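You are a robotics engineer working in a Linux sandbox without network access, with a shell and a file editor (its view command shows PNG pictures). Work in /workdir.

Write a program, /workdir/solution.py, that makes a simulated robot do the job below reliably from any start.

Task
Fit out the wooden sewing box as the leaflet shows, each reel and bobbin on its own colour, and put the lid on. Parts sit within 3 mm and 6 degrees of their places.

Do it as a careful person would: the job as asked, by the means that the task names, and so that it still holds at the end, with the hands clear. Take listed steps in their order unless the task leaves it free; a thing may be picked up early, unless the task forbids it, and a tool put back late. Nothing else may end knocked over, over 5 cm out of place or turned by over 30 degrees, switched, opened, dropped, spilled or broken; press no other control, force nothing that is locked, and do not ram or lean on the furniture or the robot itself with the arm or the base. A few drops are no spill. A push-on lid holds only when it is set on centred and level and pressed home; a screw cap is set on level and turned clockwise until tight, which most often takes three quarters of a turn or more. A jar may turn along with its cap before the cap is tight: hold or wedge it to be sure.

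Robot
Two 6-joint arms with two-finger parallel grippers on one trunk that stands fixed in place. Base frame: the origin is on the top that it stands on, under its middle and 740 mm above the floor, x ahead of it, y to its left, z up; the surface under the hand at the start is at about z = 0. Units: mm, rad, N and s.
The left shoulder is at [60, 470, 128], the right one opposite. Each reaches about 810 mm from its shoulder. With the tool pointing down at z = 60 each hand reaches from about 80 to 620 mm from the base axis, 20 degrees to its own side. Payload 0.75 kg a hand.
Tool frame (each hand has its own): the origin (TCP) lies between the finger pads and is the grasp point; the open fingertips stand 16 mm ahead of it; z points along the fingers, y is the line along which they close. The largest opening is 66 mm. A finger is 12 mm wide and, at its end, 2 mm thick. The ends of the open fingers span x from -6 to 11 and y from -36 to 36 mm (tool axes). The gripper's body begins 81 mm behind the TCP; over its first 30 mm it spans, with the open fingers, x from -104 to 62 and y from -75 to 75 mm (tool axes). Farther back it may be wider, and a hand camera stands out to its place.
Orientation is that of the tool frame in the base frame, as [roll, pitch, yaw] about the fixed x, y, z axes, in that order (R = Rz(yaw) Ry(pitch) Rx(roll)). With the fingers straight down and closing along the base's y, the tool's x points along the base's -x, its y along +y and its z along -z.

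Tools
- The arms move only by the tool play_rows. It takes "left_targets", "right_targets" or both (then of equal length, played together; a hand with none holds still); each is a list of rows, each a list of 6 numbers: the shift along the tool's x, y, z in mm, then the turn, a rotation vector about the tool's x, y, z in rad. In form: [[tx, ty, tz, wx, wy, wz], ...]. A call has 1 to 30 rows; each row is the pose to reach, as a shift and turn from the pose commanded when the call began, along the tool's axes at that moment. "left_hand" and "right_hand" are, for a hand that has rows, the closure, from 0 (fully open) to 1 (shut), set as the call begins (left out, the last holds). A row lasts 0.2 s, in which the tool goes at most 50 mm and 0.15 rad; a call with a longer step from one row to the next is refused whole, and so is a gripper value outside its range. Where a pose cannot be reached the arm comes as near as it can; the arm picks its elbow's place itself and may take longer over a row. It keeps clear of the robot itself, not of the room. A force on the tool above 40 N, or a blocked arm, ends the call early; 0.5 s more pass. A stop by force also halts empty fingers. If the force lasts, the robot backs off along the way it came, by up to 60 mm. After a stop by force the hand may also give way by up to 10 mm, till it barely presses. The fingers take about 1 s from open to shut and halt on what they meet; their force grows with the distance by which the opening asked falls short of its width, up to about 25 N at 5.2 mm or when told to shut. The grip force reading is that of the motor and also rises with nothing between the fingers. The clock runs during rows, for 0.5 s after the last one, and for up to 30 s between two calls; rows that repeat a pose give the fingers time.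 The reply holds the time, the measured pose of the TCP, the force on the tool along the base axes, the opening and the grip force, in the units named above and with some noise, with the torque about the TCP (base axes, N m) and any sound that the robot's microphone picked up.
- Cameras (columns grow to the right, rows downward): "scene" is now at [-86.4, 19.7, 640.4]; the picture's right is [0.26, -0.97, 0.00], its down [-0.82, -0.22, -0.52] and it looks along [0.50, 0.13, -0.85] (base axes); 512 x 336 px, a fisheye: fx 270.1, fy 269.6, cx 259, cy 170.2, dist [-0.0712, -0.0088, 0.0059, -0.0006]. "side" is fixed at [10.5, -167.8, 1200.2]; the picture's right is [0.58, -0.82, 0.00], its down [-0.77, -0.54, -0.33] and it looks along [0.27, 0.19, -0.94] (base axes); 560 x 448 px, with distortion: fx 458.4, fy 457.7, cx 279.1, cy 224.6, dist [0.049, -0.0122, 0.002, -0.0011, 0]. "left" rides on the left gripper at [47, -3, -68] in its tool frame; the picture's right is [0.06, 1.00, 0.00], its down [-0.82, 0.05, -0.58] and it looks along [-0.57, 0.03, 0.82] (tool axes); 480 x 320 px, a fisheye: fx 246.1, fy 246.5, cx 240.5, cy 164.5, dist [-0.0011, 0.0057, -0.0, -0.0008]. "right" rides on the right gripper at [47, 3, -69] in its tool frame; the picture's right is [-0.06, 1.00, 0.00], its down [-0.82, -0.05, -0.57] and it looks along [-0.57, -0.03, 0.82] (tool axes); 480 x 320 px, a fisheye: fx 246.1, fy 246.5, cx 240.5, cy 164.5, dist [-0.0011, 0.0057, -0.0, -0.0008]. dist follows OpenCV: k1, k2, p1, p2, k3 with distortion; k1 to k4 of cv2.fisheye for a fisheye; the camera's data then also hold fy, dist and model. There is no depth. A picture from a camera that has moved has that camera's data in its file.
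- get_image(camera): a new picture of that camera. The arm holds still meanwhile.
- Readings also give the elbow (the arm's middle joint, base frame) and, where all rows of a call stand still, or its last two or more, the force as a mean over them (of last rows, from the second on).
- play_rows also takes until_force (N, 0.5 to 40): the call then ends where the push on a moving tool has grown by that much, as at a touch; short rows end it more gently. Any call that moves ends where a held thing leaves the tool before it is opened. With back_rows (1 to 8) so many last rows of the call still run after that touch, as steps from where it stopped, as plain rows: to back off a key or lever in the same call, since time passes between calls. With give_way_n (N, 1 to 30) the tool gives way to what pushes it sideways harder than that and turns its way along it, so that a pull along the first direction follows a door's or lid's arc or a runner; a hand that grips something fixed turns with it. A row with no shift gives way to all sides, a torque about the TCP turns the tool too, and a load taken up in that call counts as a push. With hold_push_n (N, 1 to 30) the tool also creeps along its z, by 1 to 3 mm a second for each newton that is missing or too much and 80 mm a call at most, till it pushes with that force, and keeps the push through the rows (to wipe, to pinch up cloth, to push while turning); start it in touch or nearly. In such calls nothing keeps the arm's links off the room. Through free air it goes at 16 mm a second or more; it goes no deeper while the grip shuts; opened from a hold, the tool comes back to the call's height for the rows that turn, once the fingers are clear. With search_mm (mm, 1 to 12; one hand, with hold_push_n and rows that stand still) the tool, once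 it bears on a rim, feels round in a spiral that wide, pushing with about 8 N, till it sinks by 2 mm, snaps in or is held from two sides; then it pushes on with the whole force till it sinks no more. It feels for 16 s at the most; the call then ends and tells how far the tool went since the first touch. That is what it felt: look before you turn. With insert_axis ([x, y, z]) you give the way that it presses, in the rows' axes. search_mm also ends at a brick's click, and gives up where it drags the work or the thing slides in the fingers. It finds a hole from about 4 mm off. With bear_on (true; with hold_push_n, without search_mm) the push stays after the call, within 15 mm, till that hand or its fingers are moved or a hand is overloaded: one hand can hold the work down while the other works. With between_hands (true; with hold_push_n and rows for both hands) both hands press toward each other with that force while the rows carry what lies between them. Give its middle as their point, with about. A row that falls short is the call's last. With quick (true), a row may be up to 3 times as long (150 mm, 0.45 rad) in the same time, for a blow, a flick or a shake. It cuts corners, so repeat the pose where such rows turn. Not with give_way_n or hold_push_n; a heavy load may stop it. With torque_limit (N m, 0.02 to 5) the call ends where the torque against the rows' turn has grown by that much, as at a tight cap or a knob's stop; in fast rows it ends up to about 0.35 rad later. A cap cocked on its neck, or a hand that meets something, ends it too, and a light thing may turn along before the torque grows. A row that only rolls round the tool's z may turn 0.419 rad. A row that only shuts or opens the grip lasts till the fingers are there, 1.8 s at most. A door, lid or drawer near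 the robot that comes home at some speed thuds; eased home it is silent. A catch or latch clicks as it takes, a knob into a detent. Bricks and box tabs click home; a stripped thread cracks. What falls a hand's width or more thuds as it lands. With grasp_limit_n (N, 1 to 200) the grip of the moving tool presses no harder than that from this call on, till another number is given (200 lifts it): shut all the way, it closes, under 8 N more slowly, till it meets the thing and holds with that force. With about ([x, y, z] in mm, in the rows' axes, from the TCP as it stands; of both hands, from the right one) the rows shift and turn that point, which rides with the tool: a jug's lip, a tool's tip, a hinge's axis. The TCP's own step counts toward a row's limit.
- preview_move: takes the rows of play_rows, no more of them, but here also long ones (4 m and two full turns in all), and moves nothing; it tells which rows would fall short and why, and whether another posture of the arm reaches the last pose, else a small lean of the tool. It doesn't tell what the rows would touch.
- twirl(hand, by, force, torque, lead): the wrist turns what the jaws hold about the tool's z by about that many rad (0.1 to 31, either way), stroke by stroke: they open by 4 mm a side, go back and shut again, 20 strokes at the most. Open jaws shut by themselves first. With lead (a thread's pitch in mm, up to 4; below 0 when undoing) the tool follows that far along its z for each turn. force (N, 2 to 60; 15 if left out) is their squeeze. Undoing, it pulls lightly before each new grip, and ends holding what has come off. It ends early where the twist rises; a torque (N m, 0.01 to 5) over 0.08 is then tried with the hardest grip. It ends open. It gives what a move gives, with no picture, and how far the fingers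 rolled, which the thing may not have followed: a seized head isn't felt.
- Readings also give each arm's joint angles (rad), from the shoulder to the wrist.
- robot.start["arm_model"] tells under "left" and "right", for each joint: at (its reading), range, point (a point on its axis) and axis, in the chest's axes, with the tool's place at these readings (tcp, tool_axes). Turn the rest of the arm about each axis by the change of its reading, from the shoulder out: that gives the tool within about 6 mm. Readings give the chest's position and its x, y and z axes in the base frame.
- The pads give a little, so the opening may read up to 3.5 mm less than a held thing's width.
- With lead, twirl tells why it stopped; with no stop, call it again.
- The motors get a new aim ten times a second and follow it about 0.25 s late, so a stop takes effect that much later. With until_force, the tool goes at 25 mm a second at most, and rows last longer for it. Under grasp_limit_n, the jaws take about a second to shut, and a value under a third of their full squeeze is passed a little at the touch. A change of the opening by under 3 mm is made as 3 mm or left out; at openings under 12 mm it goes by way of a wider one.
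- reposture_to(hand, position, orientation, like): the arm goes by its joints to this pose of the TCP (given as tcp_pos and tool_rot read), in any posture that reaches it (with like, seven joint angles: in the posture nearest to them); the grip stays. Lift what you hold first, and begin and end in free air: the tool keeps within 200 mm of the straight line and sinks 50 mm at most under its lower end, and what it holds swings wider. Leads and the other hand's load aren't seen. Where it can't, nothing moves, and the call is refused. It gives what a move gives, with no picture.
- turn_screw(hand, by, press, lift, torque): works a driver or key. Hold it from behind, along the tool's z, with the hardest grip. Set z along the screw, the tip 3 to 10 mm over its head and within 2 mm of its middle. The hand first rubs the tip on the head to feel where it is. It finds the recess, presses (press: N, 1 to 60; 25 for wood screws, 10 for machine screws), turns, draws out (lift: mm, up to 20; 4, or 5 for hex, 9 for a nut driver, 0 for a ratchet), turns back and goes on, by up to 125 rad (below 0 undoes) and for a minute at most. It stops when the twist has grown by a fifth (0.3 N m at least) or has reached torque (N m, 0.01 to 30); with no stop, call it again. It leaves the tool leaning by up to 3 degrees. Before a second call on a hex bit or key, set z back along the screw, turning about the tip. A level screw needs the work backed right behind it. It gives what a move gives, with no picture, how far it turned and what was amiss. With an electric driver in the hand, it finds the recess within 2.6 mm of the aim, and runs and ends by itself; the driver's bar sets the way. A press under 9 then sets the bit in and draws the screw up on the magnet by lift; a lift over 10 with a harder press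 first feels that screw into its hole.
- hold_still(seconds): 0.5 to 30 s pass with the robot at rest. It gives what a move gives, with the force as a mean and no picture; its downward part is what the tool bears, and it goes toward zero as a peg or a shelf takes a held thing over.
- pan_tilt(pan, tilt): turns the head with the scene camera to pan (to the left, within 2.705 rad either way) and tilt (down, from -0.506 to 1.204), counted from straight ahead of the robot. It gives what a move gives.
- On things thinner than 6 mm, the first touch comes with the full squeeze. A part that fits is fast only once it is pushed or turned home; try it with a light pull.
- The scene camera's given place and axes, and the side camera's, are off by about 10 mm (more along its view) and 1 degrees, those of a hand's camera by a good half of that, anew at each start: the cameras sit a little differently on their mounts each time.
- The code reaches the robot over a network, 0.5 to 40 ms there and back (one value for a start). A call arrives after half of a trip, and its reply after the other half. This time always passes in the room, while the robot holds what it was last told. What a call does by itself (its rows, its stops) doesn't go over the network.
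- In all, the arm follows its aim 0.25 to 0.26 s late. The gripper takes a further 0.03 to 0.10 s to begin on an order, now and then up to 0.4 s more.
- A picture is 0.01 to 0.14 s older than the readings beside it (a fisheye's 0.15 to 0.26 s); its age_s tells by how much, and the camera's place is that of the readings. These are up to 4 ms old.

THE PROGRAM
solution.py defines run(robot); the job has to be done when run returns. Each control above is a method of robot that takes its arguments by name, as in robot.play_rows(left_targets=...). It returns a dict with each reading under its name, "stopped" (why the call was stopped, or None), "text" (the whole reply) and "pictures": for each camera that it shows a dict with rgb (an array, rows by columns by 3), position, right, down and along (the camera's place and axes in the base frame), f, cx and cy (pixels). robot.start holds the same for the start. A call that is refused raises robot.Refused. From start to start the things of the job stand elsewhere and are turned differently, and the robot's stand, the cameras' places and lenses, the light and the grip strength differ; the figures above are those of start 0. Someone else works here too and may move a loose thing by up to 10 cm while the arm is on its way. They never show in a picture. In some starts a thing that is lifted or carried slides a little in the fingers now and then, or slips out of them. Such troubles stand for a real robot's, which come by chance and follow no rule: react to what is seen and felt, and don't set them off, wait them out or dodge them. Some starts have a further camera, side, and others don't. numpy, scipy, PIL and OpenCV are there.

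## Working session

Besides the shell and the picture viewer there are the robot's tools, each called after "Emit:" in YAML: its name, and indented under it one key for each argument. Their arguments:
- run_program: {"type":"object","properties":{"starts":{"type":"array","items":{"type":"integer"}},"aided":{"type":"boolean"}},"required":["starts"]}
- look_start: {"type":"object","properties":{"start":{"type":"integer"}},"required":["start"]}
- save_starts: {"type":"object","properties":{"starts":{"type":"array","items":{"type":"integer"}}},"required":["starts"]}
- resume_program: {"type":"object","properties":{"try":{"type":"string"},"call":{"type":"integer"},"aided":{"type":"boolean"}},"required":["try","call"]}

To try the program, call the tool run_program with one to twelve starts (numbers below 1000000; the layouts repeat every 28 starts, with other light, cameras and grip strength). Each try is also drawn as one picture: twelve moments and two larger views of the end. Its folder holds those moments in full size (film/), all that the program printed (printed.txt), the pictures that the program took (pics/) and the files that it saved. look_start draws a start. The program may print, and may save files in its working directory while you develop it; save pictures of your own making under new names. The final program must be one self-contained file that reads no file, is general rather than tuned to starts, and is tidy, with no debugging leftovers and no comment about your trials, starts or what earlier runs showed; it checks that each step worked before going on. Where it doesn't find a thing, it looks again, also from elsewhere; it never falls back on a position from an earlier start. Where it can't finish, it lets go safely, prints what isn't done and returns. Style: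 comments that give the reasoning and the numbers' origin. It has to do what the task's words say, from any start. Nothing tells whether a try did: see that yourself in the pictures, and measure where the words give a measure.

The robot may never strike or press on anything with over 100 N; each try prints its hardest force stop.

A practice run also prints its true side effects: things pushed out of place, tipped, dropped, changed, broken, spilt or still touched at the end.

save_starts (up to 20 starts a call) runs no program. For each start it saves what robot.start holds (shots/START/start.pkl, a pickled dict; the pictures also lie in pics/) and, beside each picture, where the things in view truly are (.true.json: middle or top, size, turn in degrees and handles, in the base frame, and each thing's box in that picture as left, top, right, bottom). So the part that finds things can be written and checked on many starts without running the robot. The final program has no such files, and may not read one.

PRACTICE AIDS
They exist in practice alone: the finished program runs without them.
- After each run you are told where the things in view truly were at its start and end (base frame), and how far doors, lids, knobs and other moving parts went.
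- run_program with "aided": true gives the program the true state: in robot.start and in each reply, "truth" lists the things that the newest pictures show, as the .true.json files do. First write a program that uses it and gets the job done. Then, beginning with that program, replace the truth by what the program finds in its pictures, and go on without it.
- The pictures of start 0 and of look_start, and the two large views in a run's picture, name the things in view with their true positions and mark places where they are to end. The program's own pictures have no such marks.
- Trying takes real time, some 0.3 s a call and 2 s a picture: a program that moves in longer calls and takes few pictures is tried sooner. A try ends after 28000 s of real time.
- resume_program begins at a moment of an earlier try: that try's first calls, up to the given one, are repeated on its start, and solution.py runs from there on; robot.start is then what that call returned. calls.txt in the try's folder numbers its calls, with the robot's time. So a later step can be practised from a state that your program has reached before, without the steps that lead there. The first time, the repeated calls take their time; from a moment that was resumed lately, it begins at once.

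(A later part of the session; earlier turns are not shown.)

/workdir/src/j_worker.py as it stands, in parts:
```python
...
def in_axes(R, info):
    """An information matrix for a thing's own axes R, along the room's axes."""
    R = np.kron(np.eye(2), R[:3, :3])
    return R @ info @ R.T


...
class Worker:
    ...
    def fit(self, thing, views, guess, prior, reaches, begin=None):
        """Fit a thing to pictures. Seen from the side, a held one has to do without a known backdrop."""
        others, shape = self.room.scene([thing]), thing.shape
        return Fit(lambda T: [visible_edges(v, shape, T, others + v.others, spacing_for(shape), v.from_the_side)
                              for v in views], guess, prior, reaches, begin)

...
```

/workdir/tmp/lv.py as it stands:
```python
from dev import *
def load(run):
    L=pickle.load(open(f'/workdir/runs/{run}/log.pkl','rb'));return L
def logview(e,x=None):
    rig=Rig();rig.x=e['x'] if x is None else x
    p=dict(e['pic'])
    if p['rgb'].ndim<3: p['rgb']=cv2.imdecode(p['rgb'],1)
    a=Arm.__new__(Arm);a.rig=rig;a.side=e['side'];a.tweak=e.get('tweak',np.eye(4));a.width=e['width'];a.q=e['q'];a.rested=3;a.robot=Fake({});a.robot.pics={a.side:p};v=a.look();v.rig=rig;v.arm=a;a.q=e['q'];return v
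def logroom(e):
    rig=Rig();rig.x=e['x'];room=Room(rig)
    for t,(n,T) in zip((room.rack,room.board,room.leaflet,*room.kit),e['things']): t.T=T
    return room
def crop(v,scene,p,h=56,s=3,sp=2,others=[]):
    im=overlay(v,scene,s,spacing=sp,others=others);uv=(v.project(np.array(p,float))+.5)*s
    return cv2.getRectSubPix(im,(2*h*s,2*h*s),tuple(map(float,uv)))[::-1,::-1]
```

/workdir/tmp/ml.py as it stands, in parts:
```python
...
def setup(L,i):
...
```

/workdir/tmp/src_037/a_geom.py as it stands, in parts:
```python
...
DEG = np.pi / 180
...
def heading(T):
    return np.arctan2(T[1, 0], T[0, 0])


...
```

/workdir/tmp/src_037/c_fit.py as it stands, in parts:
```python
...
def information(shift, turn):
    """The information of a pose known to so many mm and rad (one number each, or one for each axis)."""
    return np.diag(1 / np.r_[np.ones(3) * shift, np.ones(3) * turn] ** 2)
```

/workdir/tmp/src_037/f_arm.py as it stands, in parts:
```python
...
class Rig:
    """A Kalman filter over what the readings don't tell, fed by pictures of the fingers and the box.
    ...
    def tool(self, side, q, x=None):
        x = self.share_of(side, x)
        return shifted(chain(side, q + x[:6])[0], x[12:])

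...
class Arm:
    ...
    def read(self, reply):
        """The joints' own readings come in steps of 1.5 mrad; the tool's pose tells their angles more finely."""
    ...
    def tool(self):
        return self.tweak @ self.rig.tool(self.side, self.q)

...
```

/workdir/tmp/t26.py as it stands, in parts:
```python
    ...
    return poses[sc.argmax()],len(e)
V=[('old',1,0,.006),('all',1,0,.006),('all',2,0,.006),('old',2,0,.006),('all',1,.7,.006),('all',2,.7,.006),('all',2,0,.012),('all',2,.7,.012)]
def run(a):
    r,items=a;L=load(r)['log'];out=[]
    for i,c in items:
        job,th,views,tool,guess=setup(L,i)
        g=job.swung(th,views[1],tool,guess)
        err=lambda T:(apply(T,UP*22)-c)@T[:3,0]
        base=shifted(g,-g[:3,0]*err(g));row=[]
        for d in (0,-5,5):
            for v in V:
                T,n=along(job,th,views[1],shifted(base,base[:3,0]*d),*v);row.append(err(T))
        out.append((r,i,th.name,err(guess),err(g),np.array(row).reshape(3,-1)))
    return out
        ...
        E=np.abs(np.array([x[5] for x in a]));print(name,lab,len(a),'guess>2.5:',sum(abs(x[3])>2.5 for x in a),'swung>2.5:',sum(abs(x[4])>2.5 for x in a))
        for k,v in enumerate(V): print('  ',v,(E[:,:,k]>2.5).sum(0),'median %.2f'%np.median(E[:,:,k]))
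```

View /workdir/tmp/a.png

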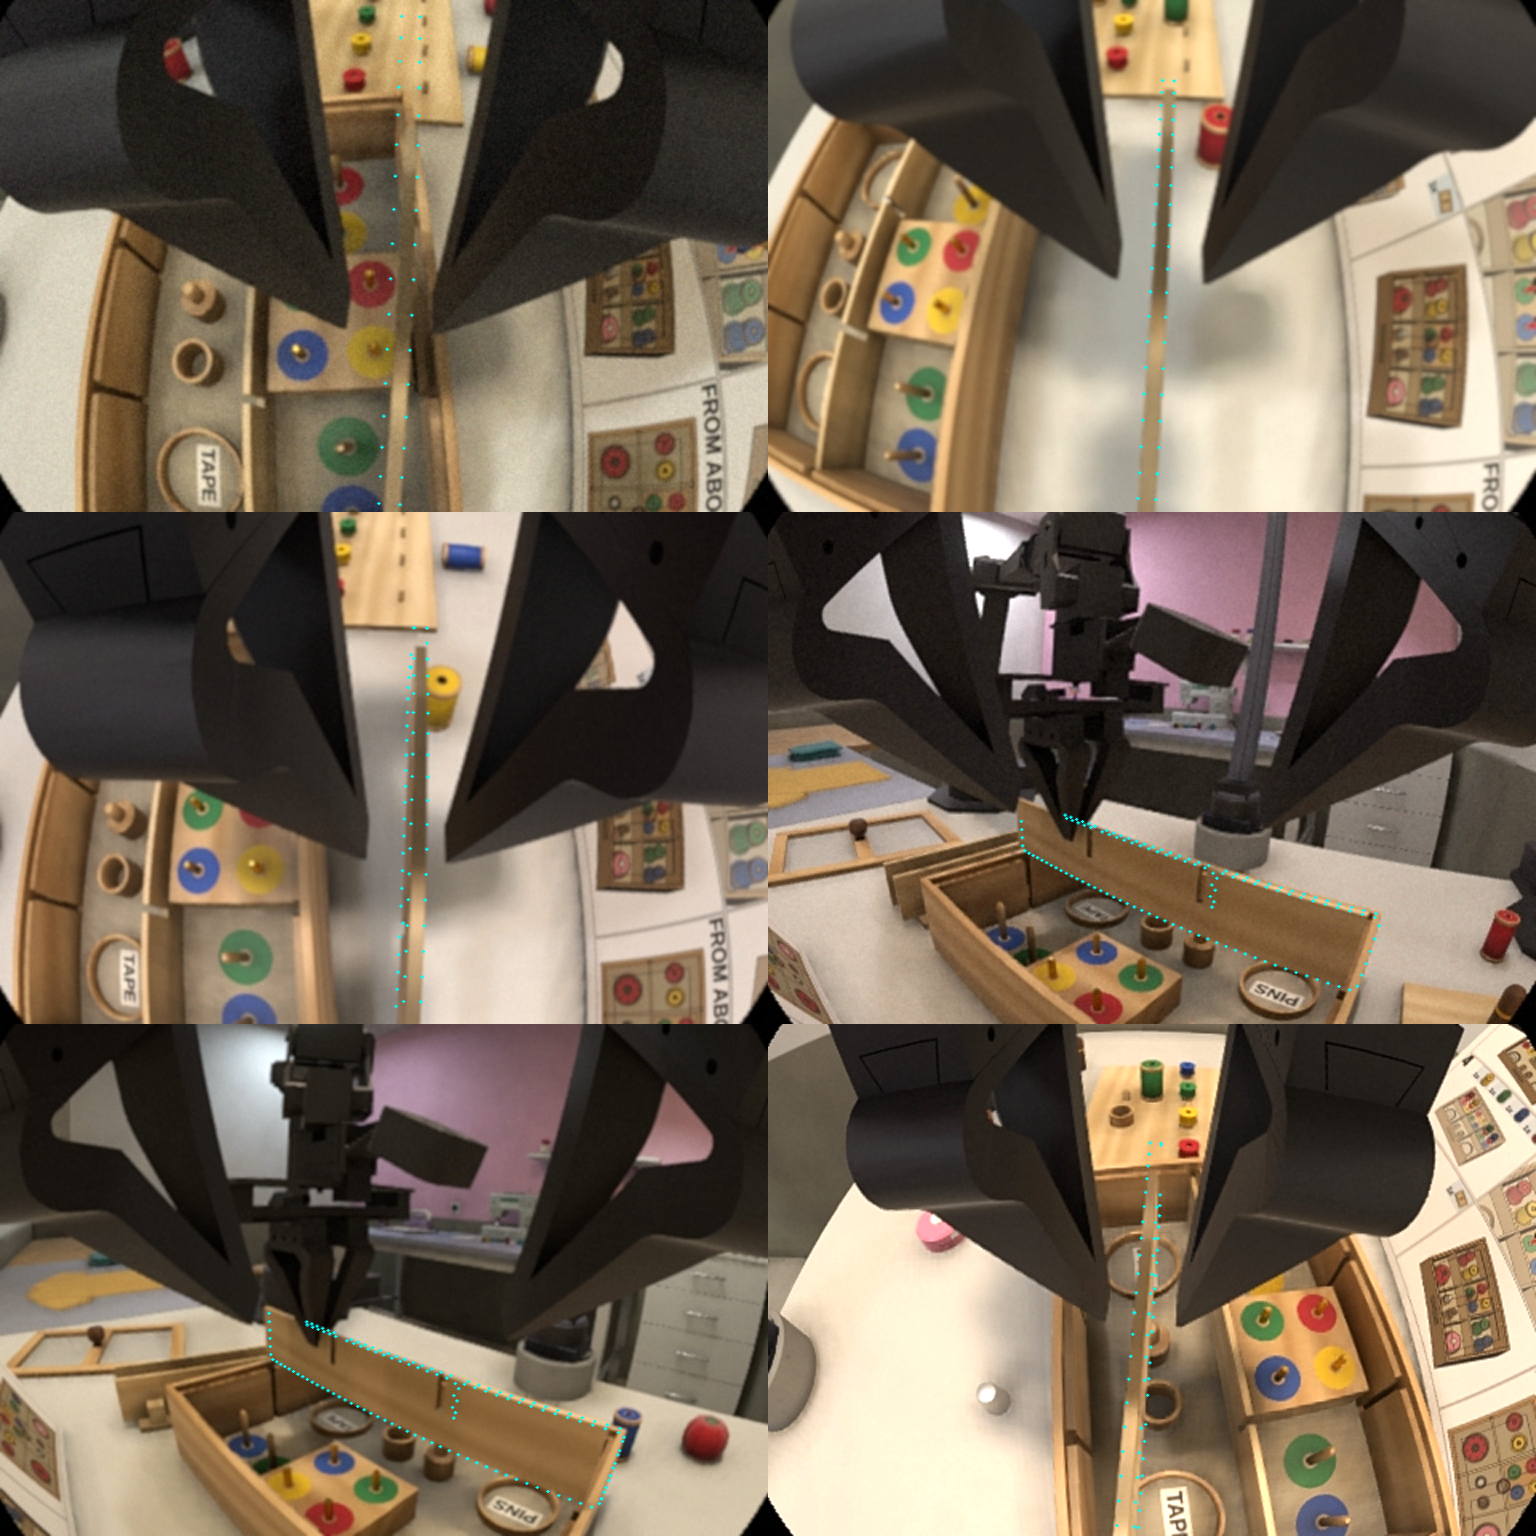

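```bash
cd /workdir; python3 - <<'EOF'
s=open('tmp/t26.py').read()
s=s.replace("V=[('old',1,0,.006),('all',1,0,.006),('all',2,0,.006),('old',2,0,.006),('all',1,.7,.006),('all',2,.7,.006),('all',2,0,.012),('all',2,.7,.012)]",
"V=[('old',1,0,.006),('old',2,0,.006),('old',3,0,.006),('old',5,0,.006),('all',3,0,.006),('old',3,.7,.006)]")
s=s.replace("job,th,views,tool,guess=setup(L,i)\n","if L[i+1]['width']<60: continue\n        job,th,views,tool,guess=setup(L,i)\n")
s=s.replace("row.append(err(T))","T=job.fit(th,views,T,in_axes(tool,information((1.5,0.4,1.5),(0.006,0.02,0.006))),(4,3,2)).T if d==0 else T;row.append(err(T))")
s=s.replace("'median %.2f'%np.median(E[:,:,k])","(E[:,:,k]>1.5).sum(0),'mean %.2f'%np.mean(E[:,0,k])")
open('tmp/t26.py','w').write(s)
EOF
time ./py tmp/t26.py
```

```text
long divider others 140 guess>2.5: 5 swung>2.5: 4
   ('old', 1, 0, 0.006) [6 5 5] [ 6 10  9] mean 0.68
   ('old', 2, 0, 0.006) [4 1 2] [5 5 4] mean 0.54
   ('old', 3, 0, 0.006) [3 1 1] [4 3 4] mean 0.51
   ('old', 5, 0, 0.006) [1 0 4] [2 2 7] mean 0.47
   ('all', 3, 0, 0.006) [3 1 2] [4 2 4] mean 0.51
   ('old', 3, 0.7, 0.006) [4 0 6] [5 4 9] mean 0.53
long divider 113 12 guess>2.5: 10 swung>2.5: 11
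   ('old', 1, 0, 0.006) [1 2 2] [2 2 2] mean 0.72
   ('old', 2, 0, 0.006) [0 0 0] [0 0 0] mean 0.34
   ('old', 3, 0, 0.006) [0 0 0] [0 0 0] mean 0.34
   ('old', 5, 0, 0.006) [0 0 0] [0 0 0] mean 0.34
   ('all', 3, 0, 0.006) [0 0 0] [0 0 0] mean 0.34
   ('old', 3, 0.7, 0.006) [0 0 1] [0 1 1] mean 0.34
short divider others 256 guess>2.5: 18 swung>2.5: 0
   ('old', 1, 0, 0.006) [1 0 1] [2 1 3] mean 0.41
   ('old', 2, 0, 0.006) [1 0 0] [2 2 3] mean 0.40
   ('old', 3, 0, 0.006) [2 0 0] [2 3 3] mean 0.40
   ('old', 5, 0, 0.006) [2 0 0] [2 3 4] mean 0.40
   ('all', 3, 0, 0.006) [2 0 0] [2 1 1] mean 0.40
   ('old', 3, 0.7, 0.006) [2 0 0] [2 8 4] mean 0.40
real	2m19.235s
user	4m24.143s
sys	0m4.517s
```

```bash
cd /workdir; cat > tmp/t29.py <<'EOF'
exec(open('tmp/lv.py').read())
np.set_printoptions(suppress=True,precision=1,linewidth=200)
L=load('038_start113')['log']
for j in range(112,137):
    e=L[j];tr=[(t['centre'],t['yaw'],t.get('tilt')) for t in e['truth'] or [] if t['name']=='long divider']
    T=dict(e['things']).get('long divider')
    rig=Rig();rig.x=e['x']
    print(j,e['side'],e['held'],tr,None if T is None else (T[:3,3],round(heading(T)/DEG)),rig.tool(e['side'],e['q'])[:3,3])
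EOF
./py tmp/t29.py; grep -n -B3 -A12 "TROUBLE" runs/038_start118/notes.txt | cut -c1-130 | head -50
```

```text
112 left None [([321.0, -96.0, 89.0], 87.0, 5)] (array([330.7,  59. ,  59.6]), -91) [229.1 147.9 194.7]
113 right long divider [([319.0, -98.0, 101.0], 88.0, 5)] (array([329.3,  64.1,  89.5]), -91) [ 322.8 -156.2  114.6]
114 right long divider [([320.0, -98.0, 103.0], 88.0, 5)] (array([330.4,  64.5,  92.9]), -91) [ 323.6 -156.1  116.3]
115 right long divider [([320.0, -98.0, 103.0], 88.0, 5)] (array([330.3,  64.9,  93.4]), -92) [ 323.5 -155.7  116.8]
116 right long divider [([172.0, -315.0, 103.0], 103.0, 2)] (array([ 141.7, -158.5,   83.4]), -76) [ 193.7 -370.9  123.8]
117 right None [([171.0, -316.0, 22.0], 103.0, 0)] (array([ 140., -160.,    0.]), -76) [ 192.9 -373.1   99.1]
118 right None [([171.0, -316.0, 22.0], 103.0, 0)] (array([ 140., -160.,    0.]), -76) [ 156.9 -220.2  126.4]
119 right None [([171.0, -316.0, 22.0], 103.0, 0)] None [ 174.2 -206.7  212.5]
120 right None [([171.0, -316.0, 22.0], 103.0, 0)] None [ 131.3 -166.   220.4]
121 right None [([171.0, -316.0, 22.0], 103.0, 0)] None [ 144.2 -218.9  213.8]
122 right None [([171.0, -316.0, 22.0], 103.0, 0)] None [ 198.4 -155.5  212.2]
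123 right None [([171.0, -316.0, 22.0], 103.0, 0)] None [ 372.2 -234.8  186.9]
124 right None [([171.0, -316.0, 22.0], 103.0, 0)] None [ 171.8 -238.5  213.1]
125 right None [([171.0, -316.0, 22.0], 103.0, 0)] None [ 123.  -195.3  220.1]
126 right None [([171.0, -316.0, 22.0], 103.0, 0)] None [ 136.7 -249.6  213.4]
127 right None [([171.0, -316.0, 22.0], 103.0, 0)] None [ 193.6 -186.4  212.6]
128 right None [([171.0, -316.0, 22.0], 103.0, 0)] (array([ 157.5, -227.6,   -0.4]), -76) [ 172.  -290.8  128.9]
129 right None [([171.0, -316.0, 22.0], 103.0, 0)] None [ 172.2 -302.4  213.5]
130 right None [([171.0, -316.0, 22.0], 103.0, 0)] None [ 129.  -258.   219.7]
131 right None [([171.0, -316.0, 22.0], 103.0, 0)] None [ 123.  -309.4  213.2]
132 right None [([171.0, -316.0, 22.0], 103.0, 0)] None [ 203.5 -253.9  211.3]
133 right None [([171.0, -316.0, 22.0], 103.0, 0)] (array([ 178.4, -312.8,   -0.4]), -76) [ 163.1 -250.7  127.1]
134 right None [([171.0, -316.0, 22.0], 103.0, 0)] (array([ 178.9, -313.5,   -0.4]), -76) [ 162.2 -250.9   51.6]
135 right long divider [([171.0, -314.0, 105.0], 103.0, 0)] (array([ 178.3, -311.7,   82.3]), 104) [ 163.4 -250.2  128.1]
136 right long divider [([326.0, 55.0, 102.0], -92.0, 1)] (array([330.6,  58.9,  80.5]), -91) [329.6  -4.1 126.5]
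487-196 calibrate left (1061, (0.8), 1)
488-197 calibrate left (1030, (0.8), 4)
489-197 spin 0.16 [0.2]
490:197 TROUBLE Trouble('stopped in row 12 (right hand): the held thing left the tool; the commanded pose is now the measured one'
491-201 guesses [(468, (0.01), array([ 327.2, -497.7,    2.2])), (358, (0.01), array([ 333.4, -499.2,    2. ])), (456, (0.03), arr
492-201 fallen 0.88 (array([ 327.1, -205.5,   52.5]), (0.2765788350177239))
493-201 == lid right seat 0.24 [ 327.1 -205.5   52.5] 0.28
494-202 refit lid 334 0.85 [-0.   0.1  0.3]
495-203 refit lid 308 0.84 [-0.1 -0.1 -0.2]
496-203 grasp [ 0.4  0.1 -1.1] 27.10
497-204 load 269 0.84 0.84 [-0.2  0.1  0.   0.1 -0.2  0.1] w 27.10
498-204 spin 0.12 [0.1]
499-205 load 277 0.63 0.63 [-0.1 -0.   0.1  0.1  0.   0. ] w 27.10
500-206 helper 0.55
501-208 load 832 0.83 0.83 [ 0.1 -0.1 -0.1 -0.1  0.1  0. ] w 27.10
502-208 arrive [(458, (0.59))]
```

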